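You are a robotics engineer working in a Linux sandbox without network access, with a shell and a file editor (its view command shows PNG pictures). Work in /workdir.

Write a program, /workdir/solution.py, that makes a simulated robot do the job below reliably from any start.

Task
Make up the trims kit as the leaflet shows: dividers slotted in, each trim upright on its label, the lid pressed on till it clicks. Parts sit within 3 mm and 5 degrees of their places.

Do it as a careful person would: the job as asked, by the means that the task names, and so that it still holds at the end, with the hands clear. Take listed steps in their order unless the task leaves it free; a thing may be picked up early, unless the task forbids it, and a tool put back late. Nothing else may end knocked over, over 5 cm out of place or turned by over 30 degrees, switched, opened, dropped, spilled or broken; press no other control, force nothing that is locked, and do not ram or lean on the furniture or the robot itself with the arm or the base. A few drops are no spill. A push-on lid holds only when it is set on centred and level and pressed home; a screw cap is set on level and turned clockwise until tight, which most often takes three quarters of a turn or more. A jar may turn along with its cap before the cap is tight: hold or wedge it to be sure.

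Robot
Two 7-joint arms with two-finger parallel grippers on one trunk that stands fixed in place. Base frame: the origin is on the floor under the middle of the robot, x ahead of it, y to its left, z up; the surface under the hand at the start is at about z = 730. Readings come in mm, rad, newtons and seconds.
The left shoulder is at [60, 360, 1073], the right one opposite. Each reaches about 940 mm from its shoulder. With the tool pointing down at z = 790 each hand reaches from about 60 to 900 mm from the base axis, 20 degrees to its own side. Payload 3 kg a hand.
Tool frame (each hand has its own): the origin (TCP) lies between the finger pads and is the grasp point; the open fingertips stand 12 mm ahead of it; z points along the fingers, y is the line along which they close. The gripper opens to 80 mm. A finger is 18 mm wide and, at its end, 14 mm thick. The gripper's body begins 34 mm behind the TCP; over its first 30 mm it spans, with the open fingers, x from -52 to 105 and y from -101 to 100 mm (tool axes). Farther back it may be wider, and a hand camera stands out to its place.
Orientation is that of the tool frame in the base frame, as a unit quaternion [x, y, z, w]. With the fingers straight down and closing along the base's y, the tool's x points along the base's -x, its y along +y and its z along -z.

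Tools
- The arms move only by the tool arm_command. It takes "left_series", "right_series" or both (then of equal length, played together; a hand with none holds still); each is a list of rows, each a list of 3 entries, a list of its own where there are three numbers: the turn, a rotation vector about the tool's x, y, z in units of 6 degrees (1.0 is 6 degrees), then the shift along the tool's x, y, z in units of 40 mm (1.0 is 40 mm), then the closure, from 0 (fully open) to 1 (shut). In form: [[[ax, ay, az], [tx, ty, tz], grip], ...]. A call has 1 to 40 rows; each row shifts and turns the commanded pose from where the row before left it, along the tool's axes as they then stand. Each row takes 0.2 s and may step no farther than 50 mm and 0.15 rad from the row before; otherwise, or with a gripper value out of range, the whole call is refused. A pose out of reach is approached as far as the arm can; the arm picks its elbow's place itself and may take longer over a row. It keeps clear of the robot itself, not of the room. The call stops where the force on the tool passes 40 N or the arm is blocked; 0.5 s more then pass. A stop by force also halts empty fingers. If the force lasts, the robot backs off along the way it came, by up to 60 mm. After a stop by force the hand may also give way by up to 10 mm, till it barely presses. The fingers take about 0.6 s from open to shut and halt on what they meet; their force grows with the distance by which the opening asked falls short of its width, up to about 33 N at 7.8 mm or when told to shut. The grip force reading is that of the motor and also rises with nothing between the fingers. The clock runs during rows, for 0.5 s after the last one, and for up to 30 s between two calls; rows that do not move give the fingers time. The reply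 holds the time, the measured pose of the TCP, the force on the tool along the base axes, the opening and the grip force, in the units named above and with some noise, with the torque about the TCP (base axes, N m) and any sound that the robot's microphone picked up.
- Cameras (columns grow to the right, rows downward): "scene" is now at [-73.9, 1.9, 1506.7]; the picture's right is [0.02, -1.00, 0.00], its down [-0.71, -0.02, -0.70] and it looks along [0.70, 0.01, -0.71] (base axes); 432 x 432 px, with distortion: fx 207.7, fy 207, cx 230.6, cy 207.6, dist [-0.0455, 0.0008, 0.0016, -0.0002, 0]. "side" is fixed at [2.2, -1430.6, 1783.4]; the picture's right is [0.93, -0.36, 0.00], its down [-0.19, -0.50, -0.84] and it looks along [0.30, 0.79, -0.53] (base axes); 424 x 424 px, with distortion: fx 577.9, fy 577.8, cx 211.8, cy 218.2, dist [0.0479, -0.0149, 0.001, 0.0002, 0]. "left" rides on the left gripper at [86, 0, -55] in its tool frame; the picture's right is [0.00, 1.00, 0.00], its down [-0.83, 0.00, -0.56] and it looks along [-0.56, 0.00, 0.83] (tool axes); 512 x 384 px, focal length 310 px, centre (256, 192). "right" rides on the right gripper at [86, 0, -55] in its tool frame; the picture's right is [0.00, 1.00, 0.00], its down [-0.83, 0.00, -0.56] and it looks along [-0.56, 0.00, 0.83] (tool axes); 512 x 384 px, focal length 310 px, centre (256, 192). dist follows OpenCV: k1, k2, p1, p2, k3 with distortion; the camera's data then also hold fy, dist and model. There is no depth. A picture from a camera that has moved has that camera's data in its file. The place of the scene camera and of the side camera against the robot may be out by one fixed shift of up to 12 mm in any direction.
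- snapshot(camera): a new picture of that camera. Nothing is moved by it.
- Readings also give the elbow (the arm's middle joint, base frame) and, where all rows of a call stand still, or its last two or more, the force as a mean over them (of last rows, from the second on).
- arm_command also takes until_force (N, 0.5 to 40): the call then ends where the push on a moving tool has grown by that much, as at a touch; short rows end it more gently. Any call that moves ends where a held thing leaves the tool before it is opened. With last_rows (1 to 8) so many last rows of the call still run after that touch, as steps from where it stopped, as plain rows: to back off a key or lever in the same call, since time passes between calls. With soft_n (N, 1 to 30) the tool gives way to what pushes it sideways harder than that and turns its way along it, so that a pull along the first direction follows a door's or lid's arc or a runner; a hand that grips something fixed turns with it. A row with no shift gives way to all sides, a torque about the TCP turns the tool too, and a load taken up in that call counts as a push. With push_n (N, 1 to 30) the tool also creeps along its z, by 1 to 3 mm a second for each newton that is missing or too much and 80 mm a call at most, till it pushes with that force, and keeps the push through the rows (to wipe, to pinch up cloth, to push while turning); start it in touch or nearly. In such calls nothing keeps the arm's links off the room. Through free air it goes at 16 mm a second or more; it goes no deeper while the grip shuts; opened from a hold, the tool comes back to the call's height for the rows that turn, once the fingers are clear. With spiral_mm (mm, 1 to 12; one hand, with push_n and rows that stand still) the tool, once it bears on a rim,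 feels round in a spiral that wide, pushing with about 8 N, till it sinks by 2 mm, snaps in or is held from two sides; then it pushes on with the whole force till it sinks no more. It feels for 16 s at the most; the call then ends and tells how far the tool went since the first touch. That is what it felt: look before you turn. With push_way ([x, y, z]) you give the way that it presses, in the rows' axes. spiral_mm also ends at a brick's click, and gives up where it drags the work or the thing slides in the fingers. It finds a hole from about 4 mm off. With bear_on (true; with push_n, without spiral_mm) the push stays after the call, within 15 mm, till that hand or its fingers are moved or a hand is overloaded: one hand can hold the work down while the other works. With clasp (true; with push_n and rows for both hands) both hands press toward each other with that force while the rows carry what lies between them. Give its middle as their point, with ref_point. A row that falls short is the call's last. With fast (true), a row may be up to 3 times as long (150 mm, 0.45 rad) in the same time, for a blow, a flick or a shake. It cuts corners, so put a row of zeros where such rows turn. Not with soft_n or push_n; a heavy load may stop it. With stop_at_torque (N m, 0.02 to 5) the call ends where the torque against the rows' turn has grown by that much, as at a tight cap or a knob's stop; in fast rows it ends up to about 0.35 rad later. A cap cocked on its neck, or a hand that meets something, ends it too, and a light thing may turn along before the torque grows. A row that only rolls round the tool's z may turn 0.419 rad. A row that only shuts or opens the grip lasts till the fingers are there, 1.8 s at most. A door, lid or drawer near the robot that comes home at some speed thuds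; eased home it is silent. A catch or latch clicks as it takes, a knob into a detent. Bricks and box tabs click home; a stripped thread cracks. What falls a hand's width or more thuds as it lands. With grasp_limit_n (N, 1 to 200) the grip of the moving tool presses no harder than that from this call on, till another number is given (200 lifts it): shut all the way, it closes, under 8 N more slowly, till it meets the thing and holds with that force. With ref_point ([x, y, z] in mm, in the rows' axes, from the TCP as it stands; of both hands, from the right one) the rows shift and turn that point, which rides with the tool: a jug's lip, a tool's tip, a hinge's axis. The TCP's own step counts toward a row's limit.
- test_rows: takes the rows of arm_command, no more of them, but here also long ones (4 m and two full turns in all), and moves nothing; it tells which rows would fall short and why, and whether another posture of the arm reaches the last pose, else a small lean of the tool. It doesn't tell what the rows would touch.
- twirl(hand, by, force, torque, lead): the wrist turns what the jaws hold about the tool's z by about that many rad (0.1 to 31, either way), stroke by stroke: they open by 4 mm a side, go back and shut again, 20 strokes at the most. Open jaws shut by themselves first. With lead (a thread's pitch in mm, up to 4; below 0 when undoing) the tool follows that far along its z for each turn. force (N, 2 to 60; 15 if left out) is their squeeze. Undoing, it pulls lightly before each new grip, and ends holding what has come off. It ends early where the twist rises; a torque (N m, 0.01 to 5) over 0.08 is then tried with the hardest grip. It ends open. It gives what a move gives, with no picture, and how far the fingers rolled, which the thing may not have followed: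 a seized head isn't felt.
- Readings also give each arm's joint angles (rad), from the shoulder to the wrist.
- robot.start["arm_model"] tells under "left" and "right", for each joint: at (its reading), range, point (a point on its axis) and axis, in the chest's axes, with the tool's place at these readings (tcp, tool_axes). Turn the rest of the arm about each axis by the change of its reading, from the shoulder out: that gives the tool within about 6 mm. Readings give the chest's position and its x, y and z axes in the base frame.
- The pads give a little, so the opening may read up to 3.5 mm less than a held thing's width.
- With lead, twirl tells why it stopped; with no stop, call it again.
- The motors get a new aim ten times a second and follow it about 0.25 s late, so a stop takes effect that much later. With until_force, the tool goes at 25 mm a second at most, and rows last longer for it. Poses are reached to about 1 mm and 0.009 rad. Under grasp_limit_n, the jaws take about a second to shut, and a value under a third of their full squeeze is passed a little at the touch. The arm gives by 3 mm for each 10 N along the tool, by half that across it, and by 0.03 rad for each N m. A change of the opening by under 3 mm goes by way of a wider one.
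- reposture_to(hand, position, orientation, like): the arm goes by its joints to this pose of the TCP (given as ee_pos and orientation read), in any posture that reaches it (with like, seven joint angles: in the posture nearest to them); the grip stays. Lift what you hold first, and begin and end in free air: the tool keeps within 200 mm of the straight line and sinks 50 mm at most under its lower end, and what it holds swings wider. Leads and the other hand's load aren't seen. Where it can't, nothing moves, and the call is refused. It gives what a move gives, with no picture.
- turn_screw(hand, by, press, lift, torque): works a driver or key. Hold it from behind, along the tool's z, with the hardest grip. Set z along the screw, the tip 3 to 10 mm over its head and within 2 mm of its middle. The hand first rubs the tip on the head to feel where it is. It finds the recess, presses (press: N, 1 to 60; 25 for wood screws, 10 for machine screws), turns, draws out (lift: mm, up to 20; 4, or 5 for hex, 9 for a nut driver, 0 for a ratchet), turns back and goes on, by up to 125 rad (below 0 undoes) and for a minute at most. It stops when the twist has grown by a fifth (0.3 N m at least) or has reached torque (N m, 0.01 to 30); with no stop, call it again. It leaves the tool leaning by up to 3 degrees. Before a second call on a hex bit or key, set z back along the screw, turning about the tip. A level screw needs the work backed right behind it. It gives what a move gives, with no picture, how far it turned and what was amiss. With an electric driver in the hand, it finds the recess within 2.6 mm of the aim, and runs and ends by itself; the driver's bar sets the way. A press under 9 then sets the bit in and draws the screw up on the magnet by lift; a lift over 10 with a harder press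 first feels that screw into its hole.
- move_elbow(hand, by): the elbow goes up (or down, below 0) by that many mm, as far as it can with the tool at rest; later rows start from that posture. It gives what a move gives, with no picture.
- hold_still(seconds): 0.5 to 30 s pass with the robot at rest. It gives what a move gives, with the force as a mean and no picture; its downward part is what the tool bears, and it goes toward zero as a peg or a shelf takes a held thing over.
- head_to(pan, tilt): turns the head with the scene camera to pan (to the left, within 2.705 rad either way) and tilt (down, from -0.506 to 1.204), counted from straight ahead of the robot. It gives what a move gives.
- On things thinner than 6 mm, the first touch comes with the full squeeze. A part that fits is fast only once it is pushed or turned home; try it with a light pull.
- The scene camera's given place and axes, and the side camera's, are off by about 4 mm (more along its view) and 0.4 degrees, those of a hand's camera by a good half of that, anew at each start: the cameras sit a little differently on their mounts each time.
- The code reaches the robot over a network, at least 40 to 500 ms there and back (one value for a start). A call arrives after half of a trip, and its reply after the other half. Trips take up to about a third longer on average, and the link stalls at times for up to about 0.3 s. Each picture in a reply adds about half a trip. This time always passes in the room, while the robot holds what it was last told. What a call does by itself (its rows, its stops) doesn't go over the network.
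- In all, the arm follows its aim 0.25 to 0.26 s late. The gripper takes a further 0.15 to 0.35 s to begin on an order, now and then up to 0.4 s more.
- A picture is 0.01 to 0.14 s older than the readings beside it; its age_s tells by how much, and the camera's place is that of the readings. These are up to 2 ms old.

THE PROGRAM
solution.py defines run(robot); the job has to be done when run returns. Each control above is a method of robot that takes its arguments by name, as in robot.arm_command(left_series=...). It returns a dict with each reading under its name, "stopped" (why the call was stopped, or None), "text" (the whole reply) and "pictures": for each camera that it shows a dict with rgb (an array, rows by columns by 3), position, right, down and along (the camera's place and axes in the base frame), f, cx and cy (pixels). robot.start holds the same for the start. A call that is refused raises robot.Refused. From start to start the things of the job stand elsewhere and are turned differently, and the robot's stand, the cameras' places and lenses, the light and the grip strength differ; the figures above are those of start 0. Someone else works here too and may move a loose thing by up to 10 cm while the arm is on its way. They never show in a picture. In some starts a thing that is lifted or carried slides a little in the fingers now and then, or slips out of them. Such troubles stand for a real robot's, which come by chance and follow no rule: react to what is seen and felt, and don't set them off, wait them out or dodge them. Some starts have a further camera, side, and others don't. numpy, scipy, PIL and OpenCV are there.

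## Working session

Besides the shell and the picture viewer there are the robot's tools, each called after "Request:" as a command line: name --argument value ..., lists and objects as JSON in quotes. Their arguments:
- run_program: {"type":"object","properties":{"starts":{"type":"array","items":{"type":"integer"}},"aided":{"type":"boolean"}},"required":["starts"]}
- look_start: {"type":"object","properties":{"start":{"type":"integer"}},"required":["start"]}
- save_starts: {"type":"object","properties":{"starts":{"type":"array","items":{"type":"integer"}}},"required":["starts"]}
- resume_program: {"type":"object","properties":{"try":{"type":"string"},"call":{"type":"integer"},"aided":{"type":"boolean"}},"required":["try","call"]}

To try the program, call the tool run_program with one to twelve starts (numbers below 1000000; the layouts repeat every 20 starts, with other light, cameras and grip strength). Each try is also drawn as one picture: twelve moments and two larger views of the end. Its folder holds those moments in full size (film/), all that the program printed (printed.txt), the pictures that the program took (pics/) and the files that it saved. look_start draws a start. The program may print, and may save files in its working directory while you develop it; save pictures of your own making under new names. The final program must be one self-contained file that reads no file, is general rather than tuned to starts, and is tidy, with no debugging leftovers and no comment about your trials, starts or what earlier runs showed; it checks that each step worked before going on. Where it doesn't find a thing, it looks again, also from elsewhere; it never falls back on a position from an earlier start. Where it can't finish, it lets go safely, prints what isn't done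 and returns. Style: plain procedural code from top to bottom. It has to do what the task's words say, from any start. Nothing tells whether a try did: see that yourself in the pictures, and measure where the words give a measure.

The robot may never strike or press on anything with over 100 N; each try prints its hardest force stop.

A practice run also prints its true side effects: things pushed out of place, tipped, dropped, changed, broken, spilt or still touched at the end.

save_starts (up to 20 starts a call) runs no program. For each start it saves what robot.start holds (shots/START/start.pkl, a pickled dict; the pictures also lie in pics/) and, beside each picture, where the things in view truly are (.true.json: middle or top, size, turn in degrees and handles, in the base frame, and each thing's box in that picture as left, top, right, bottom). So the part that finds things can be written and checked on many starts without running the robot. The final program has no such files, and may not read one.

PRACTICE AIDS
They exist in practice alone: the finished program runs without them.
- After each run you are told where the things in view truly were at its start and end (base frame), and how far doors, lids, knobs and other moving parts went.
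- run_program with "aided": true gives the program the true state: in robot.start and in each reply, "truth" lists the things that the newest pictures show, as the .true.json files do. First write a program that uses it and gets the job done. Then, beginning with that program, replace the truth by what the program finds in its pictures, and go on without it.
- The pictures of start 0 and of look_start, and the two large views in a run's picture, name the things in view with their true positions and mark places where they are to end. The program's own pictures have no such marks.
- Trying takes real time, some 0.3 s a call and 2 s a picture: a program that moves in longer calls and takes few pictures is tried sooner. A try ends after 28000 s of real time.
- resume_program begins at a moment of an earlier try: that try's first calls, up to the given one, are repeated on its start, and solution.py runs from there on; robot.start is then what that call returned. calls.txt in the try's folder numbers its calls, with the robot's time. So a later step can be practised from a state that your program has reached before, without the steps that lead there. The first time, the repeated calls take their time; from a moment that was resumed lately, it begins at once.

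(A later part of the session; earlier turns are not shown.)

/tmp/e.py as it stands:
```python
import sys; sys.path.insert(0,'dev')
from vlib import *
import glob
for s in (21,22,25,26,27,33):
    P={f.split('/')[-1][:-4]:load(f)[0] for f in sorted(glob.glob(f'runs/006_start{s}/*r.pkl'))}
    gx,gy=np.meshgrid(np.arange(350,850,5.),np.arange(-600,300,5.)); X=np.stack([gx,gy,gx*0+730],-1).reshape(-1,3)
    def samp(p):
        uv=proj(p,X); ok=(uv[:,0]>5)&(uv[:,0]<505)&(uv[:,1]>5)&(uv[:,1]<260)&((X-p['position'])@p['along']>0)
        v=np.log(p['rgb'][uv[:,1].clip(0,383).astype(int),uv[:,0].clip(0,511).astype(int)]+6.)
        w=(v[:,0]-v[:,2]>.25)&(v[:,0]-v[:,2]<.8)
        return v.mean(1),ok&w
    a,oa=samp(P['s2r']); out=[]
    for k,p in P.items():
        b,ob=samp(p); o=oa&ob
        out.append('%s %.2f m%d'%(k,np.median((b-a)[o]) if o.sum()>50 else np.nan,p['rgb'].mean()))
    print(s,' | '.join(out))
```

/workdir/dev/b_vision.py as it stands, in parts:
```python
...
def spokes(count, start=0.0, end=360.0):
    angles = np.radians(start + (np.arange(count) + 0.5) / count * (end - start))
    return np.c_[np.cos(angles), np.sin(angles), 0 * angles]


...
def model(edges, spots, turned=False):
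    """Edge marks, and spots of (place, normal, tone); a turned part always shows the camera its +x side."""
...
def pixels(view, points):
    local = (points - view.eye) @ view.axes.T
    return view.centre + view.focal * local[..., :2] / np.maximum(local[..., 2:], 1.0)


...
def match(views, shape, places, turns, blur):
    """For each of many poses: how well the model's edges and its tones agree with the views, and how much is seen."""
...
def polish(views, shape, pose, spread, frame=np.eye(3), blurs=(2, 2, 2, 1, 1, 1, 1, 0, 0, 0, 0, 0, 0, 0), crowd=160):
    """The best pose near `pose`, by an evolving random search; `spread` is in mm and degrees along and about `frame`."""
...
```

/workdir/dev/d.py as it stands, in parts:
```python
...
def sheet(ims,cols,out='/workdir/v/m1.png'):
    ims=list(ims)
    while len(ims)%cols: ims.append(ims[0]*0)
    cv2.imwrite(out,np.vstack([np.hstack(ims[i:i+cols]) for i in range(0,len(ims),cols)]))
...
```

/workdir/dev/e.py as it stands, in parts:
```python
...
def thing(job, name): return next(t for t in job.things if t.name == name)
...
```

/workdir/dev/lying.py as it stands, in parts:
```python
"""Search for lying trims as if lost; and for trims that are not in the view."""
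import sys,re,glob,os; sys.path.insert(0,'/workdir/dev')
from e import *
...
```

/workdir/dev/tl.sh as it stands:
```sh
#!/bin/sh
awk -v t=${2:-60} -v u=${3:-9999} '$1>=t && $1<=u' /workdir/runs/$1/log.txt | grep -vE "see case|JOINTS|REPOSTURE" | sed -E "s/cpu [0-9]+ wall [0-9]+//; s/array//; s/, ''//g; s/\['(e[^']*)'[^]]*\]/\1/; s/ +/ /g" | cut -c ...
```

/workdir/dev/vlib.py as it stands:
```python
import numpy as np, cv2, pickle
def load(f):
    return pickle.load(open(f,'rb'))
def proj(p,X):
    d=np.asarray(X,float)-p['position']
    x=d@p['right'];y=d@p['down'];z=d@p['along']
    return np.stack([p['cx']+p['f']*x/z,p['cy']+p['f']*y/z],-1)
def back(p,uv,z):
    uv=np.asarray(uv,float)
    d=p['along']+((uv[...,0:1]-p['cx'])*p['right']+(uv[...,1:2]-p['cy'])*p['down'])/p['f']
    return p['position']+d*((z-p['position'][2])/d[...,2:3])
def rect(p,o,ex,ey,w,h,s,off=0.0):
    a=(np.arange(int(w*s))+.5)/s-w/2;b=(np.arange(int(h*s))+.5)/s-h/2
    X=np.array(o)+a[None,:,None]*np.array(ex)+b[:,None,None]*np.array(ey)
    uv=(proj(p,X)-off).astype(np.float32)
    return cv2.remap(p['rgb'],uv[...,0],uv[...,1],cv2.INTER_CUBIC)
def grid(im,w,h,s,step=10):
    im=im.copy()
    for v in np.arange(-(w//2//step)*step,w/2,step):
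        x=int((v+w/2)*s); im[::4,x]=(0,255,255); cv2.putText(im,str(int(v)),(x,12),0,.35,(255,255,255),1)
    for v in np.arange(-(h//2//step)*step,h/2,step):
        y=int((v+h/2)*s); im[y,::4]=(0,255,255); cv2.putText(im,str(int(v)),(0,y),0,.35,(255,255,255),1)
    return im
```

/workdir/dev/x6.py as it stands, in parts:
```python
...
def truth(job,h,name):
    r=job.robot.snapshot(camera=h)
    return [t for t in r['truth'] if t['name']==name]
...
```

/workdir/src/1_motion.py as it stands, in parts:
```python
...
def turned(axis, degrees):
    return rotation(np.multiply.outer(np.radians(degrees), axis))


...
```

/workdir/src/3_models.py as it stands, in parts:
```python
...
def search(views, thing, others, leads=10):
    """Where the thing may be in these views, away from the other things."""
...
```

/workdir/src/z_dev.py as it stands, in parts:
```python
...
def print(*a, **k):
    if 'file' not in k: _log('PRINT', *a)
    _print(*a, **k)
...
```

```bash
cd /workdir; dev/tl.sh 039_start101 305 390; echo; dev/tl.sh 039_start101 535 1100 | grep -v "^ *[0-9]* stop"
```

```text
 308 EMULATED SLIP needle tube [520.5 97.2 805. ]
 308 STATE 32 needle tube [475.0, 65.0, 749.0] tilt 180 yaw -176.0
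 308 PRINT emulated slip; trying again
 308 PLACE_TRIM needle tube 
 312 off needle tube [33] None ERR [ 233.1 -199.4 6.5] tilt 180 yaw -176.0
 312 FIND_AGAIN needle tube 
 324 see needle tube [34] True [475.4 65.1 749.5] tilt 180 yaw 94.8 e0.74 t0.36 s0.82 ERR [0.4 0.1 0.5] tilt 180 yaw -176.0
 324 plan 96 ('left', ([481. , 64.1, 755.2]), 'lean 45 gap 42 cost 285')
 330 see needle tube [35] False [475.4 65.1 749.5] tilt 180 yaw 94.8 e0.83 t0.18 s0.67 x ERR [0.4 0.1 0.5] tilt 180 yaw -176.0
 330 FIND_AGAIN needle tube 
 335 see needle tube [36] True [475.5 64.1 749.5] tilt 180 yaw 108.9 e0.71 t0.36 s0.82 ERR [ 0.5 -0.9 0.5] tilt 180 yaw -176.0
 335 plan 96 ('left', ([481.1, 64.5, 755.2]), 'lean 45 gap 42 cost 285')
 340 see needle tube [37] False [475.5 64.1 749.5] tilt 180 yaw 108.9 e0.99 t0.18 s0.65 x ERR [ 0.5 -0.9 0.5] tilt 180 yaw -176.0
 340 FIND_AGAIN needle tube 
 344 see needle tube [38] True [475.6 64.4 749.5] tilt 180 yaw 96.1 e0.74 t0.38 s0.82 ERR [ 0.6 -0.6 0.5] tilt 180 yaw -176.0
 344 plan 96 ('left', ([481.2, 63.6, 755.2]), 'lean 45 gap 42 cost 285')
 349 see needle tube [39] False [475.6 64.4 749.5] tilt 180 yaw 96.1 e0.99 t0.19 s0.61 x ERR [ 0.6 -0.6 0.5] tilt 180 yaw -176.0
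 349 FIND_AGAIN needle tube 
 353 see needle tube [40] True [475.2 64.3 749.5] tilt 180 yaw 91.1 e0.76 t0.33 s0.82 ERR [ 0.2 -0.7 0.5] tilt 180 yaw -176.0
 353 plan 96 ('left', ([480.8, 64.4, 755.2]), 'lean 45 gap 42 cost 285')
 358 see needle tube [41] False [475.2 64.3 749.5] tilt 180 yaw 91.1 e0.96 t0.18 s0.62 x ERR [ 0.2 -0.7 0.5] tilt 180 yaw -176.0
 358 FIND_AGAIN needle tube 
 363 see needle tube [42] True [475.7 64.8 749.5] tilt 180 yaw 101.2 e0.74 t0.34 s0.82 ERR [ 0.7 -0.2 0.5] tilt 180 yaw -176.0
 363 plan 96 ('left', ([481.4, 64.4, 755.2]), 'lean 45 gap 42 cost 285')
 368 see needle tube [43] False [475.7 64.8 749.5] tilt 180 yaw 101.2 e0.98 t0.18 s0.65 x ERR [ 0.7 -0.2 0.5] tilt 180 yaw -176.0
 368 FIND_AGAIN needle tube 
 372 see needle tube [44] True [475.5 64.7 749.5] tilt 180 yaw 113.7 e0.70 t0.36 s0.82 ERR [ 0.5 -0.3 0.5] tilt 180 yaw -176.0
 372 plan 96 ('left', ([481.1, 64.1, 755.2]), 'lean 45 gap 42 cost 285')
 377 see needle tube [45] False [475.5 64.7 749.5] tilt 180 yaw 113.7 e0.79 t0.17 s0.66 x ERR [ 0.5 -0.3 0.5] tilt 180 yaw -176.0
 377 FIND_AGAIN needle tube 
 381 see needle tube [46] True [476.3 64.4 749.5] tilt 180 yaw 80.5 e0.74 t0.43 s0.82 ERR [ 1.3 -0.6 0.5] tilt 180 yaw -176.0
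 381 plan 96 ('left', ([481.8, 63.4, 755.2]), 'lean 45 gap 42 cost 285')
 386 see needle tube [47] False [476.3 64.4 749.5] tilt 180 yaw 80.5 e1.00 t0.19 s0.66 x ERR [ 1.3 -0.6 0.5] tilt 180 yaw -176.0
 386 PRINT the needle tube could not be pinned down; trying again
 386 PLACE_TRIM needle tube 

 537 see needle tube [77] False [475.6 64.2 749.5] tilt 180 yaw 85.4 e1.00 t0.19 s0.65 x ERR [ 0.6 -0.8 0.5] tilt 180 yaw -176.0
 537 PRINT the needle tube could not be pinned down; trying again
 537 PLACE_TRIM needle tube 
 546 off needle tube [78] None ERR [ 233. -199.4 6.5] tilt 180 yaw -176.0
 546 FIND_AGAIN needle tube 
 553 see needle tube [79] True [475.2 64.6 749.5] tilt 180 yaw 119.9 e0.74 t0.35 s0.82 ERR [ 0.2 -0.4 0.5] tilt 180 yaw -176.0
 553 plan 96 ('left', ([480.8, 64.6, 755.2]), 'lean 45 gap 42 cost 285')
 558 see needle tube [80] False [475.2 64.6 749.5] tilt 180 yaw 119.9 e0.97 t0.20 s0.64 x ERR [ 0.2 -0.4 0.5] tilt 180 yaw -176.0
 558 FIND_AGAIN needle tube 
 562 see needle tube [81] True [476. 64.9 749.5] tilt 180 yaw 101.1 e0.72 t0.33 s0.82 ERR [ 1. -0.1 0.5] tilt 180 yaw -176.0
 562 plan 96 ('left', ([481.7, 64.5, 755.2]), 'lean 45 gap 42 cost 285')
 567 see needle tube [82] False [476. 64.9 749.5] tilt 180 yaw 101.1 e0.83 t0.19 s0.63 x ERR [ 1. -0.1 0.5] tilt 180 yaw -176.0
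 567 FIND_AGAIN needle tube 
 571 see needle tube [83] True [475.6 64.5 749.5] tilt 180 yaw 109.9 e0.74 t0.34 s0.82 ERR [ 0.6 -0.5 0.5] tilt 180 yaw -176.0
 571 plan 96 ('left', ([481.2, 63.6, 755.2]), 'lean 45 gap 42 cost 285')
 576 see needle tube [84] True [475.8 64.2 755.3] tilt 178 yaw 109.9 e0.96 t0.24 s0.62 ERR [ 0.8 -0.8 6.3] tilt 180 yaw -176.0
 576 plan 96 ('left', ([481.5, 63.4, 760.8]), 'lean 46 gap 42 cost 286')
 586 held needle tube 20.8 [-0.9 -0. 8.3] pitch 135.4
 586 SET_DOWN 
 588 inhand 85 [-0.9 -0. 8.3] pitch 135.4 SEEN [-7.4 -0.3 5.8] -0.4 m0.93 TAKEN gap 20.8 TRUE [-3.6 -0.2 3.9] tilt 179
 588 plan 432 ('left', ([441.8, 96.4, 757.2]), 'lean 25 gap 44 cost 108')
 594 inhand 86 [-8.2 -0.3 14.1] pitch 135.0 SEEN [-0.5 0. 0.1] 0.4 m0.79 gap 20.8 TRUE [ 3.3 0.3 -1.7] tilt 109
 598 let go [441.4 95.4 756.9] gap 20.8 -> 44.0 [-0.3, 0.0, 0.7]
 601 PLACE_TRIM needle tube 
 601 plan 48 ('left', ([429. , 88.7, 755.6]), 'lean 5 gap 42 cost 257')
 606 see needle tube [87] True [445.6 98.2 742. ] tilt 90 yaw -149.3 e0.81 t0.35 s0.80 ERR [0.6 0.2 0. ] tilt 88 yaw 129.0
 606 plan 184 ('left', ([438.3, 93.9, 746. ]), 'lean 0 gap 42 cost 239')
 608 see needle tube [88] True [445.2 97.8 742. ] tilt 90 yaw -149.4 e0.84 t0.50 s0.81 ERR [ 0.2 -0.2 0. ] tilt 88 yaw 129.0
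 608 plan 184 ('left', ([437.9, 93.4, 746. ]), 'lean 0 gap 42 cost 239')
 618 held needle tube 22.6 [8.6 0. 4.2] pitch 89.8
 618 SET_DOWN 
 620 inhand 89 [8.6 0. 4.2] pitch 89.8 SEEN [ 1.5 -0.2 -0.5] 0.2 m0.87 gap 22.6 TRUE [ 0.9 0.1 -0. ] tilt 88
 620 plan 144 ('left', ([ 421.4, -120. , 746.2]), 'lean 0 gap 44 cost 52')
 624 inhand 90 [8.6 0. 4.2] pitch 89.8 SEEN [ 0.9 -0. 0.1] -1.7 m0.91 gap 22.4 TRUE [ 0.3 -0.3 0.7] tilt 87
 627 let go [ 422.1 -120.8 746.4] gap 22.4 -> 44.0 [-0.3, 0.3, -0.2]
 631 PLACE_TRIM needle tube 
 631 plan 184 ('left', ([ 416.6, -120.8, 747.8]), 'lean 45 gap 42 cost 149')
 636 see needle tube [91] True [ 431.4 -121.7 742. ] tilt 90 yaw -179.6 e0.67 t0.47 s0.69 ERR [0.4 0.3 0. ] tilt 88 yaw 96.0
 636 plan 184 ('left', ([ 417.2, -121.8, 747.7]), 'lean 45 gap 42 cost 149')
 646 held needle tube 22.8 [ 5.7 -0. 14.5] pitch 45.1
 646 SET_DOWN 
 648 inhand 92 [ 5.7 -0. 14.5] pitch 45.1 SEEN [-0.5 -0. 0.7] -2.3 m1.11 gap 22.8 TRUE [-0.3 -0.2 0.7] tilt 88
 648 plan 864 ('left', ([ 456.4, -177.9, 766. ]), 'lean 37 gap 44 cost -59')
 654 inhand 93 [ 5.7 -0. 14.5] pitch 45.1 SEEN [-0.7 -0. 0.9] -2.0 m0.87 gap 22.8 TRUE [0.6 0.2 0.7] tilt 5
 658 let go [ 458.1 -176.8 765.7] gap 22.8 -> 44.0 [-0.1, 0.4, -0.9]
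 661 PLACE_TRIM needle tube 
 661 plan 1620 ('left', ([ 462.7, -179.4, 759.1]), 'lean 8 gap 42 cost 103')
 667 see needle tube [94] True [ 459.4 -178.6 749.5] tilt 0 yaw -29.7 e0.81 t0.55 s0.81 ERR [-0.6 0.4 0.5] tilt 0 yaw -51.0
 674 plan 2496 ('right', ([ 459.4, -178.6, 767.5]), 'lean 0 gap 42 cost 0', 'direct')
 678 see needle tube [95] True [ 459.5 -179.1 749.5] tilt 0 yaw -29.7 e0.81 t0.58 s0.81 ERR [-0.5 -0.1 0.5] tilt 0 yaw -51.0
 678 plan 2496 ('right', ([ 459.5, -179.1, 767.5]), 'lean 0 gap 42 cost 0', 'direct')
 689 held needle tube 22.6 [-0.3 0. 18.5] pitch -0.0
 694 inhand 96 [-0.3 0. 18.5] pitch -0.0 SEEN [ 0.1 -0.1 -0.4] -1.0 m1.19 gap 22.6 TRUE [-0.2 -0.6 0. ] tilt 1
 703 let go [ 708.2 -135.2 775. ] gap 22.6 -> 29.7 [-0.1, 0.7, 0.0]
 707 off needle tube [97] [ 0. -0.4 0. ] ERR [-0.8 0.2 0.5] tilt 0 yaw -61.0
 707 PLACE_TRIM blue spool 
 707 plan 2496 ('right', ([454.8, 288.8, 768.9]), 'lean 0 gap 46 cost 0', 'direct')
 714 see blue spool [98] True [454.5 289. 749. ] tilt 0 yaw 107.4 e0.83 t0.63 s0.64 ERR [-0.5 -0. 0. ] tilt 0 yaw -62.0
 714 plan 2496 ('right', ([454.5, 289. , 768.9]), 'lean 0 gap 46 cost 0', 'direct')
 725 held blue spool 26.9 [ 0.3 0. 20. ] pitch 0.2
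 730 inhand 99 [ 0.3 0. 20. ] pitch 0.2 SEEN [-0. 0.1 -0.2] 0.4 m1.11 gap 26.9 TRUE [0.4 0.2 0.1] tilt 1
 740 let go [709. -72.3 775.8] gap 26.9 -> 32.3 [0.0, 0.3, 0.4]
 744 off blue spool [100] [0.2 0.8 0. ] ERR [0.1 0.6 0. ] tilt 0 yaw -103.0
 744 PLACE_TRIM red spool 
 744 FIND_AGAIN red spool 
 769 see red spool [101, 102] True [899.7 218.6 744. ] tilt 90 yaw -174.3 e0.78 t0.59 s2.57 ERR [-0.3 -0.4 0. ] tilt 90 yaw 96.0
 769 plan 184 ('left', ([894.1, 218. , 749.7]), 'lean 45 gap 46 cost 285')
 779 see red spool [113] True [899.6 219.1 744. ] tilt 90 yaw 6.1 e0.85 t0.53 s0.39 ERR [-0.4 0.1 0. ] tilt 90 yaw 96.0
 779 plan 184 ('left', ([894. , 218.5, 749.7]), 'lean 45 gap 46 cost 285')
 788 held red spool 26.3 [ 1.1 -0. 8. ] pitch -135.0
 788 SET_DOWN 
 790 inhand 114 [ 1.1 -0. 8. ] pitch -135.0 SEEN [ 0.3 -0.2 -0.1] 1.3 m0.97 gap 26.3 TRUE [-0.5 -0.2 1. ] tilt 90
 790 plan 432 ('left', ([496.5, 90. , 748.9]), 'lean 45 gap 48 cost 58')
 798 inhand 115 [ 1.1 -0. 8. ] pitch -135.0 SEEN [-0.2 -0.2 -0.1] -1.4 m1.06 gap 26.3 TRUE [0. 0. 0.3] tilt 90
 798 plan 432 ('left', ([466.5, 180. , 748.9]), 'lean 45 gap 48 cost 64')
 802 inhand 116 [ 1.1 -0. 8. ] pitch -135.0 SEEN [-5.8 -0.1 2.3] -1.6 m1.13 TAKEN gap 26.3 TRUE [-0.2 -0.5 0.4] tilt 90
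 802 plan 432 ('left', ([ 434.3, -149.9, 754.5]), 'lean 47 gap 48 cost 65')
 806 inhand 117 [-4.6 -0.1 10.4] pitch -136.6 SEEN [ 0.1 -0.1 -0.1] 0.0 m1.15 gap 26.3 TRUE [ 5.3 0.2 -2.2] tilt 88
 806 plan 432 ('left', ([404.3, 120.1, 754.5]), 'lean 47 gap 48 cost 67')
 810 inhand 118 [-4.6 -0.1 10.4] pitch -136.6 SEEN [ 0.1 -0.1 -0.1] 0.0 m1.12 gap 26.3 TRUE [ 4.7 -0.1 -2.2] tilt 89
 810 PUT_BACK 
 821 let go [895.1 219.5 749.1] gap 26.3 -> 46.0 [0.5, -0.2, -0.2]
 825 PRINT there is no room to set the red spool down; trying again
 825 PLACE_TRIM red spool 
 825 plan 172 None
 825 FIND_AGAIN red spool 
 830 see red spool [119] True [901.4 220.1 744. ] tilt 90 yaw -174.4 e0.81 t0.45 s0.65 ERR [0.4 0.1 0. ] tilt 90 yaw 96.0
 830 plan 184 ('left', ([895.8, 219.5, 749.7]), 'lean 45 gap 46 cost 285')
 835 see red spool [120] True [901.6 220.2 744. ] tilt 90 yaw 6.4 e0.86 t0.50 s0.37 ERR [0.6 0.2 0. ] tilt 90 yaw 96.0
 835 plan 184 ('left', ([896. , 219.6, 749.7]), 'lean 45 gap 46 cost 285')
 845 held red spool 26.5 [-0.6 -0. 8.3] pitch -135.1
 845 SET_DOWN 
 847 inhand 121 [-0.6 -0. 8.3] pitch -135.1 SEEN [ 0.6 -0. -0.2] 1.1 m0.97 gap 26.5 TRUE [-0.6 0.2 0.4] tilt 90
 847 plan 432 ('left', ([495.4, 90. , 750.3]), 'lean 45 gap 48 cost 58')
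 855 inhand 122 [-0.6 -0. 8.3] pitch -135.1 SEEN [-0.5 0. 3.8] -3.3 m1.02 TAKEN gap 26.6 TRUE [-1.1 -0.1 5.2] tilt 94
 855 plan 432 ('left', ([468.3, 180. , 752.9]), 'lean 48 gap 48 cost 64')
 858 inhand 123 [-1.1 0. 12.1] pitch -138.4 SEEN [-0.4 -0. 0.2] -0.8 m1.05 gap 26.6 TRUE [-1. 0.2 0.5] tilt 90
 858 plan 432 ('left', ([ 438.3, -150. , 752.9]), 'lean 48 gap 48 cost 65')
 862 inhand 124 [-1.1 0. 12.1] pitch -138.4 SEEN [-0.7 -0.1 0. ] -2.6 m1.05 gap 26.6 TRUE [-0.5 -0.1 1.4] tilt 90
 862 plan 432 ('left', ([408.3, 120. , 752.9]), 'lean 48 gap 48 cost 67')
 866 inhand 125 [-1.1 0. 12.1] pitch -138.4 SEEN [-0.4 -0. 0.2] -0.8 m1.05 gap 26.6 TRUE [-1.5 -0.1 0.7] tilt 91
 866 PUT_BACK 
 874 REPLY ['stopped in row 4 (left hand): the held thing left the tool; the commanded pose is now the measured one']
 876 PRINT the red spool slipped out of the fingers; trying again
 876 PLACE_TRIM red spool 
 881 off red spool [126] None ERR [-192.3 -227.5 11. ] tilt 90 yaw -82.0
 881 FIND_AGAIN red spool 
 884 see red spool [127] True [901.8 215.6 744. ] tilt 90 yaw -172.1 e0.78 t0.47 s0.65 ERR [-0.2 -0.4 0. ] tilt 90 yaw -82.0
 884 plan 184 ('left', ([896.2, 214.8, 749.7]), 'lean 45 gap 37 cost 299')
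 891 see red spool [128] True [901.3 216. 744. ] tilt 90 yaw 7.5 e0.83 t0.53 s0.38 ERR [-0.7 0. 0. ] tilt 90 yaw -82.0
 891 plan 184 ('left', ([895.7, 215.3, 749.7]), 'lean 45 gap 46 cost 285')
 902 held red spool 26.9 [-0. 0. 8.5] pitch -135.1
 902 SET_DOWN 
 904 inhand 129 [-0. 0. 8.5] pitch -135.1 SEEN [ 1.3 -0.1 -0.7] 0.7 m0.97 gap 26.9 TRUE [ 1.3 0.2 -0.1] tilt 90
 904 plan 432 ('left', ([496., 90., 750.]), 'lean 45 gap 48 cost 58')
 912 inhand 130 [-0. 0. 8.5] pitch -135.1 SEEN [-4.6 0. 1.7] -1.4 m1.14 TAKEN gap 26.9 TRUE [ 0.2 -0. -0.1] tilt 90
 912 plan 432 ('left', ([464.2, 180. , 754.4]), 'lean 46 gap 48 cost 64')
 915 inhand 131 [-4.6 0. 10.2] pitch -136.4 SEEN [ 0. -0. -0.] -0.1 m1.13 gap 26.9 TRUE [ 5.5 -0. -1.8] tilt 89
 915 plan 432 ('left', ([ 434.2, -150. , 754.4]), 'lean 46 gap 48 cost 65')
 919 inhand 132 [-4.6 0. 10.2] pitch -136.4 SEEN [ 0. 0. -0.1] -0.2 m1.14 gap 26.9 TRUE [ 5.2 -0.5 -2.2] tilt 88
 919 plan 432 ('left', ([404.2, 120. , 754.4]), 'lean 46 gap 48 cost 67')
 923 inhand 133 [-4.6 0. 10.2] pitch -136.4 SEEN [-0.3 -0.1 0.5] -0.1 m1.11 gap 26.5 TRUE [ 5.5 -0.1 -1.3] tilt 89
 923 PUT_BACK 
 934 let go [896.4 215.5 750.3] gap 26.5 -> 46.0 [0.5, -0.2, 0.4]
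 937 PRINT there is no room to set the red spool down; trying again
 937 PLACE_TRIM red spool 
 937 plan 172 None
 937 FIND_AGAIN red spool 
 942 see red spool [134] True [902.5 214.3 744. ] tilt 90 yaw -172.6 e0.79 t0.47 s0.65 ERR [ 0.5 -0.7 0. ] tilt 90 yaw -82.0
 942 plan 184 ('left', ([896.9, 213.6, 749.7]), 'lean 45 gap 37 cost 299')
 949 see red spool [135] True [902.2 214.9 744. ] tilt 90 yaw 7.4 e0.83 t0.53 s0.38 ERR [ 0.2 -0.1 0. ] tilt 90 yaw -82.0
 949 plan 184 ('left', ([896.6, 214.2, 749.7]), 'lean 45 gap 37 cost 299')
 959 held red spool 26.4 [ 0.2 -0. 8.1] pitch -135.0
 959 SET_DOWN 
 961 inhand 136 [ 0.2 -0. 8.1] pitch -135.0 SEEN [ 0.9 0.3 -0.6] 0.6 m0.99 gap 26.4 TRUE [ 0.5 -0. 0.1] tilt 90
 961 plan 432 ('left', ([495.9, 90. , 749.6]), 'lean 45 gap 48 cost 58')
 970 inhand 137 [ 0.2 -0. 8.1] pitch -135.0 SEEN [ 1. 0.3 -0.6] 0.6 m1.07 gap 26.4 TRUE [ 0.6 -0.7 -0.2] tilt 90
 970 plan 432 ('left', ([465.9, 180. , 749.6]), 'lean 45 gap 48 cost 64')
 973 inhand 138 [ 0.2 -0. 8.1] pitch -135.0 SEEN [ 1. 0.3 -0.7] 0.6 m1.06 gap 26.4 TRUE [-0.1 -0.2 0.2] tilt 90
 973 plan 432 ('left', ([ 435.9, -150. , 749.6]), 'lean 45 gap 48 cost 65')
 978 inhand 139 [ 0.2 -0. 8.1] pitch -135.0 SEEN [-5.2 -0.1 2. ] -1.3 m1.13 TAKEN gap 26.4 TRUE [ 0. 0.1 -0.8] tilt 89
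 978 plan 432 ('left', ([403.8, 120.1, 754.6]), 'lean 46 gap 48 cost 67')
 982 inhand 140 [-5. -0.1 10.1] pitch -136.3 SEEN [-0. -0. -0.] -0.4 m1.11 gap 26.4 TRUE [ 5.2 0.5 -1.7] tilt 89
 982 PUT_BACK 
 992 let go [895.9 215.9 749.2] gap 26.4 -> 37.0 [0.9, -0.2, -0.6]
 996 PRINT there is no room to set the red spool down; trying again
 996 PLACE_TRIM red spool 
 996 plan 172 None
 996 FIND_AGAIN red spool 
 1001 see red spool [141] True [901.8 216.6 744. ] tilt 90 yaw -172.6 e0.80 t0.48 s0.65 ERR [-0.2 -0.4 0. ] tilt 90 yaw -83.0
 1001 plan 184 ('left', ([896.2, 215.9, 749.7]), 'lean 45 gap 46 cost 285')
 1008 see red spool [142] True [901.7 216.9 744. ] tilt 90 yaw 7.1 e0.87 t0.55 s0.37 ERR [-0.3 -0.1 0. ] tilt 90 yaw -83.0
 1008 plan 184 ('left', ([896.1, 216.2, 749.7]), 'lean 45 gap 46 cost 285')
 1018 held red spool 26.8 [ 0.1 -0. 7.6] pitch -135.0
 1018 SET_DOWN 
 1020 inhand 143 [ 0.1 -0. 7.6] pitch -135.0 SEEN [ 0.4 -0.1 -0.6] 0.7 m0.98 gap 26.8 TRUE [-0.7 -0.1 -0. ] tilt 90
 1020 plan 432 ('left', ([495.4, 90. , 749.3]), 'lean 45 gap 48 cost 58')
 1028 inhand 144 [ 0.1 -0. 7.6] pitch -135.0 SEEN [ 0.6 -0.1 -0.8] 0.5 m1.07 gap 26.8 TRUE [-0.8 0. -0.1] tilt 90
 1028 plan 432 ('left', ([465.4, 180. , 749.3]), 'lean 45 gap 48 cost 64')
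 1031 inhand 145 [ 0.1 -0. 7.6] pitch -135.0 SEEN [ 0.6 -0.1 -0.8] 0.5 m1.06 gap 26.8 TRUE [-0.1 0.2 0.6] tilt 90
 1031 plan 432 ('left', ([ 435.4, -150. , 749.3]), 'lean 45 gap 48 cost 65')
 1036 inhand 146 [ 0.1 -0. 7.6] pitch -135.0 SEEN [ 0.2 -0.1 -0.8] -1.2 m1.02 gap 26.8 TRUE [ 0. 0.5 -0. ] tilt 90
 1036 plan 432 ('left', ([405.4, 120. , 749.3]), 'lean 45 gap 48 cost 67')
 1040 inhand 147 [ 0.1 -0. 7.6] pitch -135.0 SEEN [ 0.6 -0. -0.9] 0.5 m1.05 gap 26.8 TRUE [-0.6 0.3 0.1] tilt 90
 1040 PUT_BACK 
 1051 let go [894.4 217. 748.9] gap 26.8 -> 46.0 [0.2, 0.4, 0.1]
 1055 PRINT there is no room to set the red spool down; trying again
 1055 PLACE_TRIM red spool 
 1055 plan 184 ('left', ([894.1, 217. , 749.3]), 'lean 45 gap 46 cost 285')
 1056 see red spool [148] True [899.9 218.9 744. ] tilt 90 yaw 6.5 e0.84 t0.53 s0.38 ERR [-0.1 0.9 0. ] tilt 90 yaw -83.0
 1056 plan 184 ('left', ([894.3, 218.3, 749.7]), 'lean 45 gap 46 cost 285')
 1066 held red spool 26.5 [-0.2 -0. 8.2] pitch -135.1
 1066 SET_DOWN 
 1068 inhand 149 [-0.2 -0. 8.2] pitch -135.1 SEEN [ 0.3 -0.1 -0.6] 0.7 m0.96 gap 26.5 TRUE [-0.3 -0.5 0.2] tilt 90
 1068 plan 432 ('left', ([495.7, 90. , 749.9]), 'lean 45 gap 48 cost 58')
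 1076 inhand 150 [-0.2 -0. 8.2] pitch -135.1 SEEN [ 0.3 0.1 -0.6] 0.5 m1.06 gap 26.5 TRUE [-0.9 -0.4 -0.2] tilt 90
 1076 plan 432 ('left', ([465.7, 180. , 749.9]), 'lean 45 gap 48 cost 64')
 1080 inhand 151 [-0.2 -0. 8.2] pitch -135.1 SEEN [ 0.3 0.1 -0.6] 0.4 m1.04 gap 26.5 TRUE [-0.2 0.3 0.7] tilt 90
 1080 plan 432 ('left', ([ 435.7, -150. , 749.9]), 'lean 45 gap 48 cost 65')
 1080 REPLY ['stopped in row 11 (left hand): the held thing left the tool; the commanded pose is now the measured one']
 1084 PRINT the red spool slipped out of the fingers; trying again
 1084 PLACE_TRIM white spool 
 1084 plan 2496 ('left', ([476.7, -10.9, 768.9]), 'lean 0 gap 46 cost 0', 'direct')
 1091 see white spool [152] True [477. -11. 749.] tilt 0 yaw -174.3 e0.88 t0.59 s0.70 ERR [-0. -0. 0.] tilt 0 yaw 143.0
 1091 plan 2496 ('left', ([477. , -11. , 768.9]), 'lean 0 gap 46 cost 0', 'direct')
```

```bash
cd /workdir; dev/tl.sh 039_start101 1320 1500 | grep -v "^ *[0-9]* stop" | grep -E "tilt 180|red spool|STATE" | head -20; echo; dev/tl.sh 039_start105 0 1500 | grep -E "tin|let go|inhand|REPLY" | sed -n '/EMULATED SLIP press/,/off press stud tin.*tilt 180/p' | cut -c1-150 | head -50;  python3 dev/e.py 039_start101 35 115 116 117
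```

```text
 1326 STATE 172 elastic roll [678.0, 289.0, 753.0] tilt 0 yaw -150.0
 1366 PLACE_TRIM red spool 
 1369 off red spool [178] None ERR [254.7 -83.3 11. ] tilt 90 yaw -89.0
 1369 FIND_AGAIN red spool 
 1372 see red spool [179] False [516.9 6.8 749. ] tilt 90 yaw 6.5 [] ERR [ 62.9 -65.2 5. ] tilt 90 yaw -89.0
 1376 see red spool [180] True [454.4 72.3 744. ] tilt 90 yaw 0.8 e0.69 t0.54 s0.63 ERR [0.4 0.3 0. ] tilt 90 yaw -89.0
 1381 see red spool [181] True [454.1 71.9 744. ] tilt 90 yaw -179.1 e0.74 t0.33 s0.45 ERR [ 0.1 -0.1 0. ] tilt 90 yaw -89.0
 1390 held red spool 26.8 [ 5.6 -0. 13.7] pitch 45.0
 1404 PLACE_TRIM red spool 
 1409 see red spool [184] True [487.4 -0.6 749. ] tilt 0 yaw 142.1 e0.88 t0.70 s0.64 ERR [0.4 0.4 0. ] tilt 180 yaw -139.0
 1414 see red spool [185] True [487.4 -0.2 749. ] tilt 0 yaw 142.1 e0.85 t0.54 s0.64 ERR [0.4 0.8 0. ] tilt 180 yaw -139.0
 1426 held red spool 26.9 [-1. -0. 19.6] pitch -0.0
 1442 off red spool [187] [-0.2 0.3 0. ] ERR [-0.2 0.2 0. ] tilt 180 yaw -115.0
 1450 off red spool [188] [-0.2 0.7 0. ] ERR [-0.1 0.6 0. ] tilt 180 yaw -115.0
 1491 RESULT BAD [(1.7, 0, 'orange button pot'), (1.6, 0, 'white spool'), (1.5, 0, 'press stud tin')] tilt 180
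```

View /workdir/v/m1.png

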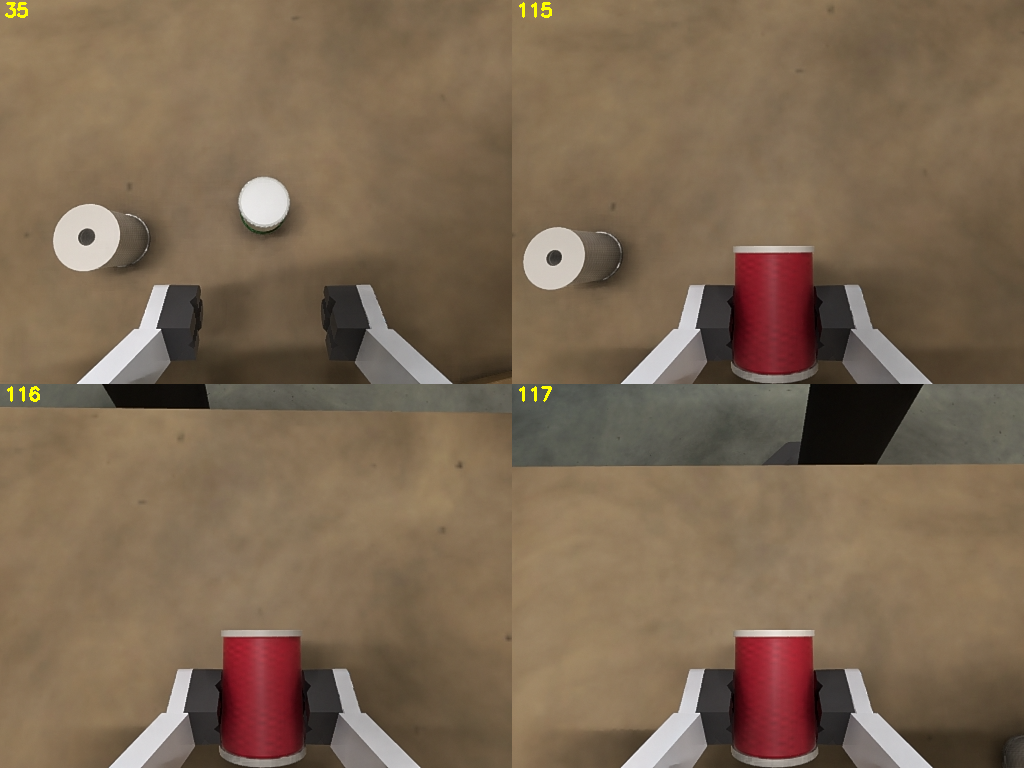

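```bash
cd /workdir; dev/tl.sh 039_start105 0 1500 | grep -vE "^ *[0-9]* (stop|plan)" | awk '/PLACE_TRIM press/{f=1} /PLACE_TRIM orange/{f=0} f' | cut -c1-150 | head -60
```

```text
 634 PLACE_TRIM press stud tin 
 645 see press stud tin [60] True [675.5 333.2 744. ] tilt 0 yaw 13.2 e0.70 t0.63 s0.85 ERR [ 0.5 -0.8 0. ] tilt 0 yaw -87.0
 656 held press stud tin 33.2 [-0.3 -0. 7.1] pitch -0.0
 656 SET_DOWN 
 658 inhand 61 [-0.3 -0. 7.1] pitch -0.0 SEEN [ 0.4 -0.3 -0.8] -0.0 m1.25 gap 33.2 TRUE [0.1 0.5 0.1] tilt 0
 664 inhand 62 [-0.3 -0. 7.1] pitch -0.0 SEEN [ 0.3 -0.4 -0.7] -0.3 m1.05 gap 33.2 TRUE [ 0.8 0.2 -0.2] tilt 0
 668 let go [550.6 -88.9 751.1] gap 33.2 -> 54.0 [-0.4, -0.4, 0.3]
 672 PLACE_TRIM press stud tin 
 684 see press stud tin [63] True [550.8 -88.2 744. ] tilt 0 yaw 83.3 e0.60 t0.69 s0.85 ERR [0.8 0.8 0. ] tilt 0 yaw -102.0
 696 held press stud tin 32.6 [-0.6 -0. 19.2] pitch -0.2
 696 REPLY ['stopped in row 8 (right hand): the held thing left the tool; the commanded pose is now the measured one']
 702 PRINT the press stud tin slipped out of the fingers; trying again
 702 PLACE_TRIM press stud tin 
 705 off press stud tin [64] None ERR [ 106.3 -233.4 6. ] tilt 0 yaw -97.0
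 705 FIND_AGAIN press stud tin 
 708 see press stud tin [65] True [583.6 -70.7 744. ] tilt 0 yaw 129.7 e0.69 t0.77 s0.86 ERR [ 0.6 -0.7 0. ] tilt 0 yaw -97.0
 714 see press stud tin [66] True [583.3 -70. 744. ] tilt 0 yaw 45.1 e0.58 t0.68 s0.85 ERR [0.3 0. 0. ] tilt 0 yaw -97.0
 728 held press stud tin 32.5 [ 0.6 -0. 19.6] pitch -0.1
 728 REPLY ['stopped in row 10 (right hand): the held thing left the tool; the commanded pose is now the measured one']
 732 PRINT the press stud tin slipped out of the fingers; trying again
 732 PLACE_TRIM press stud tin 
 734 off press stud tin [67] None ERR [ 167.4 -255. 6. ] tilt 180 yaw -133.0
 734 FIND_AGAIN press stud tin 
 738 see press stud tin [68] True [521. -48.8 744. ] tilt 0 yaw 88.0 e0.65 t0.78 s0.85 ERR [-1. -0.8 0. ] tilt 180 yaw -133.0
 744 see press stud tin [69] True [522.3 -47. 744. ] tilt 0 yaw 9.8 e0.47 t0.66 s0.85 ERR [0.3 1. 0. ] tilt 180 yaw -133.0
 758 held press stud tin 31.2 [ 0.2 -0. 20.4] pitch 0.1
 762 inhand 70 [ 0.2 -0. 20.4] pitch 0.1 SEEN [ 1.5 -0.3 -0.9] 1.1 m0.70 gap 31.2 TRUE [ 1.1 -0.5 0.3] tilt 180
 774 let go [ 689.6 -303.7 776.5] gap 31.2 -> 36.2 [0.2, -0.5, -1.0]
 778 off press stud tin [71] [ 0.1 -0.9 0. ] ERR [0.5 1.1 0. ] tilt 180 yaw -158.0
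```

```bash
cd /workdir; cat > dev/slips.py <<'E'
import glob,re,os,sys
for d in sorted(glob.glob('/workdir/runs/0*')):
    if os.path.basename(d)<(sys.argv[1] if len(sys.argv)>1 else '0') or not os.path.exists(d+'/log.txt'): continue
    L=open(d+'/log.txt').read().split('\n')
    held=0; out=[]; last=None; slid=[]
    for i,l in enumerate(L):
        m=re.match(r'\s*(\d+)\s+held (.*?)\s+(ENDWISE )?([\d.]+) \[(.*?)\]',l)
        if m: held+=1; last=(int(m.group(1)),m.group(2),m.group(5).split()[-1])
        if 'slipped out' in l and last and not any('EMULATED' in x for x in L[i-3:i]):
            r=[re.search(r'row (\d+)',x) for x in L[i-3:i] if 'left the tool' in x]
            out.append('#%d %s z%s +%ds r%s'%(held,last[1].split()[-1],last[2],int(l.split()[0])-last[0],r[0].group(1) if r and r[0] else '?'))
        m=re.search(r'inhand.*TRUE \[(.*?)\]',l)
        if m:
            v=[float(x) for x in m.group(1).split()]
            if max(map(abs,v))>2.5: slid.append('#%d:%.0f'%(held,max(v,key=abs)))
    if held>=8: print(os.path.basename(d),held,'OUT' if out else '',out or '',slid or '')
E
python3 dev/slips.py | cut -c1-200
```

```text
010_start4 35   
012_start0 15 OUT ['#7 spool z19.7 +4s r16', '#14 lid z11. +2s r9'] ['#4:3']
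012_start1 15   
012_start2 19   
012_start5 18   
012_start6 15   
012_start7 16 OUT ['#11 pot z22.4 +3s r13', '#12 pot z23.3 +3s r10'] ['#2:3']
012_start8 15   
012_start9 14 OUT ['#10 pot z22.4 +4s r18'] 
014_start11 14   
014_start12 14 OUT ['#9 spool z19.2 +4s r17', '#11 tin z10.5 +7s r16'] ['#1:5', '#11:4']
014_start13 17 OUT ['#15 lid z11.1 +3s r9', '#16 lid z10.7 +4s r14'] ['#14:6', '#14:-4', '#14:-5', '#14:-5', '#14:-5', '#14:-6', '#14:-5']
014_start14 15 OUT ['#6 spool z19.9 +4s r16', '#15 lid z11.7 +81s r8'] ['#3:4', '#15:4', '#15:3', '#15:6', '#15:3', '#15:3']
014_start15 14   
014_start3 17   
014_start4 15   
022_start16 14   ['#1:-3']
022_start17 16 OUT ['#7 spool z19.5 +2s r7', '#11 tin z19.3 +2s r8'] ['#3:-4', '#16:3']
022_start18 14   
022_start19 17   ['#17:3']
022_start30 13   
022_start34 14   ['#1:4']
022_start53 15 OUT ['#13 roll z20.8 +4s r17'] ['#15:3']
026_start40 13   ['#2:6', '#3:3']
026_start41 14 OUT ['#7 spool z20.2 +10s r?'] ['#1:3', '#2:3', '#4:4', '#4:4']
026_start42 9 OUT ['#6 tube z14. +2s r6'] ['#1:-61', '#3:7', '#8:4']
026_start43 17   ['#17:7']
026_start44 15   ['#5:4']
026_start45 17 OUT ['#6 spool z8. +7s r12', '#17 roll z22.1 +3s r15'] ['#8:3']
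026_start46 15   
026_start47 14   
028_start48 15   
028_start49 13   
028_start50 13   
028_start51 14   
028_start52 16   
028_start55 14   
028_start56 14   ['#14:6']
029_start54 14   
029_start57 14   
029_start59 17   
029_start60 13   
029_start61 15 OUT ['#8 spool z14.1 +12s r?'] 
029_start62 20   
031_start6 8   
032_start4 8   
032_start9 9 OUT ['#2 divider z6.7 +4s r11'] 
033_start1 8   
033_start10 8   ['#2:9']
033_start2 9   
034_start13 8   
034_start17 8   ['#6:-3']
034_start2 12   
034_start7 15 OUT ['#5 divider z7.6 +4s r6'] ['#12:4', '#12:4']
035_start64 15   
035_start65 18   ['#13:3']
035_start66 15   
035_start67 14   ['#14:6']
035_start68 16 OUT ['#9 spool z20. +3s r8'] ['#4:4']
035_start70 13   
035_start71 14   
036_start69 13   ['#3:3', '#8:3']
036_start72 15 OUT ['#10 tin z6.4 +3s r?'] 
036_start73 14   ['#3:3', '#7:3']
036_start74 17 OUT ['#3 divider z15.3 +4s r14', '#7 spool z19.9 +5s r17', '#15 roll z21.4 +3s r7'] ['#16:3', '#17:5', '#17:5', '#17:4']
036_start75 14   
036_start76 15 OUT ['#5 tube z18.6 +4s r10'] 
036_start77 14   ['#14:7']
036_start78 14   
038_start81 24   ['#7:-10', '#7:21', '#8:7']
038_start84 24 OUT ['#1 divider z15.4 +4s r8'] ['#2:5', '#2:4', '#9:3', '#19:4']
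038_start87 34   ['#6:18', '#6:-8']
038_start90 23 OUT ['#7 tube z13.3 +3s r?', '#21 roll z7. +9s r?'] ['#1:4']
038_start93 24   ['#3:5']
038_start99 18   
039_start101 28 OUT ['#13 spool z8.3 +31s r4', '#17 spool z8.2 +18s r11', '#21 pot z23.9 +3s r10'] ['#2:4', '#7:4', '#7:3', '#12:5', '#12:5', '#13:5', '#14:6', '#14:5', '#14:6', '#15:5']
039_start102 30 OUT ['#19 pot z7.8 +8s r12', '#24 roll z7.9 +4s r6'] ['#3:10', '#15:3', '#16:3', '#30:5', '#30:5', '#30:4']
039_start105 28 OUT ['#13 spool z20.7 +5s r11', '#16 tin z19.2 +6s r8', '#17 tin z19.6 +4s r10'] ['#6:3', '#6:3', '#28:6']
039_start107 24 OUT ['#2 divider z14.9 +5s r14', '#15 tin z20.3 +4s r8', '#18 pot z8.8 +3s r?'] 
039_start113 25   ['#8:3', '#10:6', '#15:9']
039_start119 24   ['#21:4', '#21:3']
```

```bash
cd /workdir; cat > dev/d13.py <<'E'
import sys; sys.path.insert(0,'/workdir/dev')
from lying import *
def one(a):
    run,n=a
    job,v=load(run,n,False); t=thing(job,'press stud tin'); tr=truth(v,t.name)
    if not tr or not job.load or job.load.thing is not t: return None
    p,R=v.tool; L=job.load
    f=polish([v],t.shape,(p+R@L.p,R@L.R),(1.5,0.3,1.5,0,2.5,0),R)
    out=[]
    for z in np.arange(-9,9.1,1):
        g=model([(16.7*d+z*Z,np.cross(Z,d),d,d) for d in spokes(24,-55,55)],[(X,Z,'grey')],True)
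        out.append(match([v],g,f.p[None],f.R[None],0)[0][0])
    g=match([v], t.groove, np.array([f.p, f.p]), f.R @ turned(X, (0, 180)), 0)[0]
    u=pixels(v,f.p); im=cv2.getRectSubPix(v.rgb,(170,170),tuple(map(float,u))); cv2.putText(im,'%s %d'%(run[9:],n),(4,16),0,0.5,(255,255,0),1)
    return '%s %3d tilt %3d z%2.0f g %.2f %.2f '%(run,n,tr[0]['tilt'],L.p[2],*g)+' '.join('%3.0f'%(100*o) for o in out),im
todo=[]
for d in sorted(glob.glob('/workdir/runs/03[569]*')):
    s=open(d+'/log.txt').read()
    todo+=[(os.path.basename(d),int(m)) for m in re.findall(r'held press stud tin.*pitch -?0\..\n(?:.*JOINTS.*\n)?.*inhand (\d+)',s)]
R=[x for x in Pool(2).map(one,todo) if x]
print('\n'.join(r[0] for r in R)); sheet([r[1] for r in R],7)
E
python3 dev/d13.py
```

```text
035_start64  46 tilt   1 z20 g 0.31 0.03   2   2   0   3   2  -1  -1  -0   1   1   5   2  -0  -0  29  17  42   2   0
035_start65  49 tilt   0 z20 g 0.36 0.06   4   4   9   9   5   2   3   1   2   2   6   2  -2   1  36  13  46   5   1
035_start66  42 tilt   0 z19 g 0.32 0.01   4  -4  -0   0  -4  -6   2 -10 -11  -7  -2  -6  -7  -3  31  26  39   6   1
035_start67  47 tilt   0 z20 g 0.31 0.07  11   4   5   7   6   1   2  -3  -0   1   1  -1  -1  -1  18  33  43   3   2
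035_start68  51 tilt   1 z20 g 0.32 0.07   5   7   5   9   6   2   2   4   5   4   3   3   0  -1  26  14  44   5   3
035_start70  40 tilt   1 z20 g 0.30 0.03   5  -0   7   2  -1  -3   0  -5  -7  -7  -0   9  -7  -3  19  25  39   1   4
035_start71  43 tilt   0 z21 g 0.32 0.03   8   1   1   7   5  -1   4  -3   2   3   2  -0  -1   1  26  30  47   2   0
036_start69  41 tilt   0 z21 g 0.38 0.01   5  -1  -3   2   4   1   1  -2  -1   0  -1  -2  -3  -2  27  10  53   4  -2
036_start73  45 tilt   1 z20 g 0.32 -0.02   5  -6  -2  -5  -6  -4  -1  -8 -10  -4  -2  -6  -5  -2  36  21  34   4   4
036_start74  53 tilt   1 z21 g 0.33 0.02   4  -4  -3   4  -0  -9  -4  -6   1  -2  -6  -7  -1   1  36  23  44   2   2
036_start75  46 tilt   0 z20 g 0.30 0.03   4  -1   5   4   2  -1  -2  -2   0   2   0  -1  -1   1  34   6  33   3   4
036_start76  47 tilt   0 z20 g 0.31 0.01   8  -3   0   4   2  -4  -2  -8  -7  -3  -2  -6  -8  -1  36  17  33   7   2
036_start77  45 tilt   0 z20 g 0.27 -0.02   4  -3  -0  -2  -6  -5  -8 -11 -10  -5  -6  -8  -8  -1  44  35  14   5   1
036_start78  42 tilt   1 z19 g 0.37 0.04   5   1   2   2   3   1  -1  -2  -2  -3   3  -1  -2   2  47  26  41   3   0
039_start101 160 tilt   0 z20 g 0.35 0.06   7   6   7  10   6   2   3   1   5   2   5   4  -0  -0  28  16  50   3   3
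039_start102  72 tilt   0 z20 g 0.30 0.04   5  -2   3   5   5  -1   2   0   2   2   5   6   3   1  23  27  35   3  13
039_start105  70 tilt 180 z20 g -0.01 0.33   5  10  19  53  55  27   5   4   0   1   7   4  -1  -2   0   1  -1  -1   1
039_start107  67 tilt   1 z20 g 0.38 0.05   8   3   7   4   3  -1   2  -2  -2   1  -3  -3  -1  -1  16  36  55   2   2
039_start113  71 tilt   1 z20 g 0.37 0.01   5  -0   4  -0  -4  -5  -2  -6  -7  -3   0  -2  -4  -1  39   7  34   2   5
039_start119 148 tilt   1 z21 g 0.31 0.02   5   5   2   2   0   1  -0   1   0  -1   3   3  -1  -0  23  15  47   2   1
```

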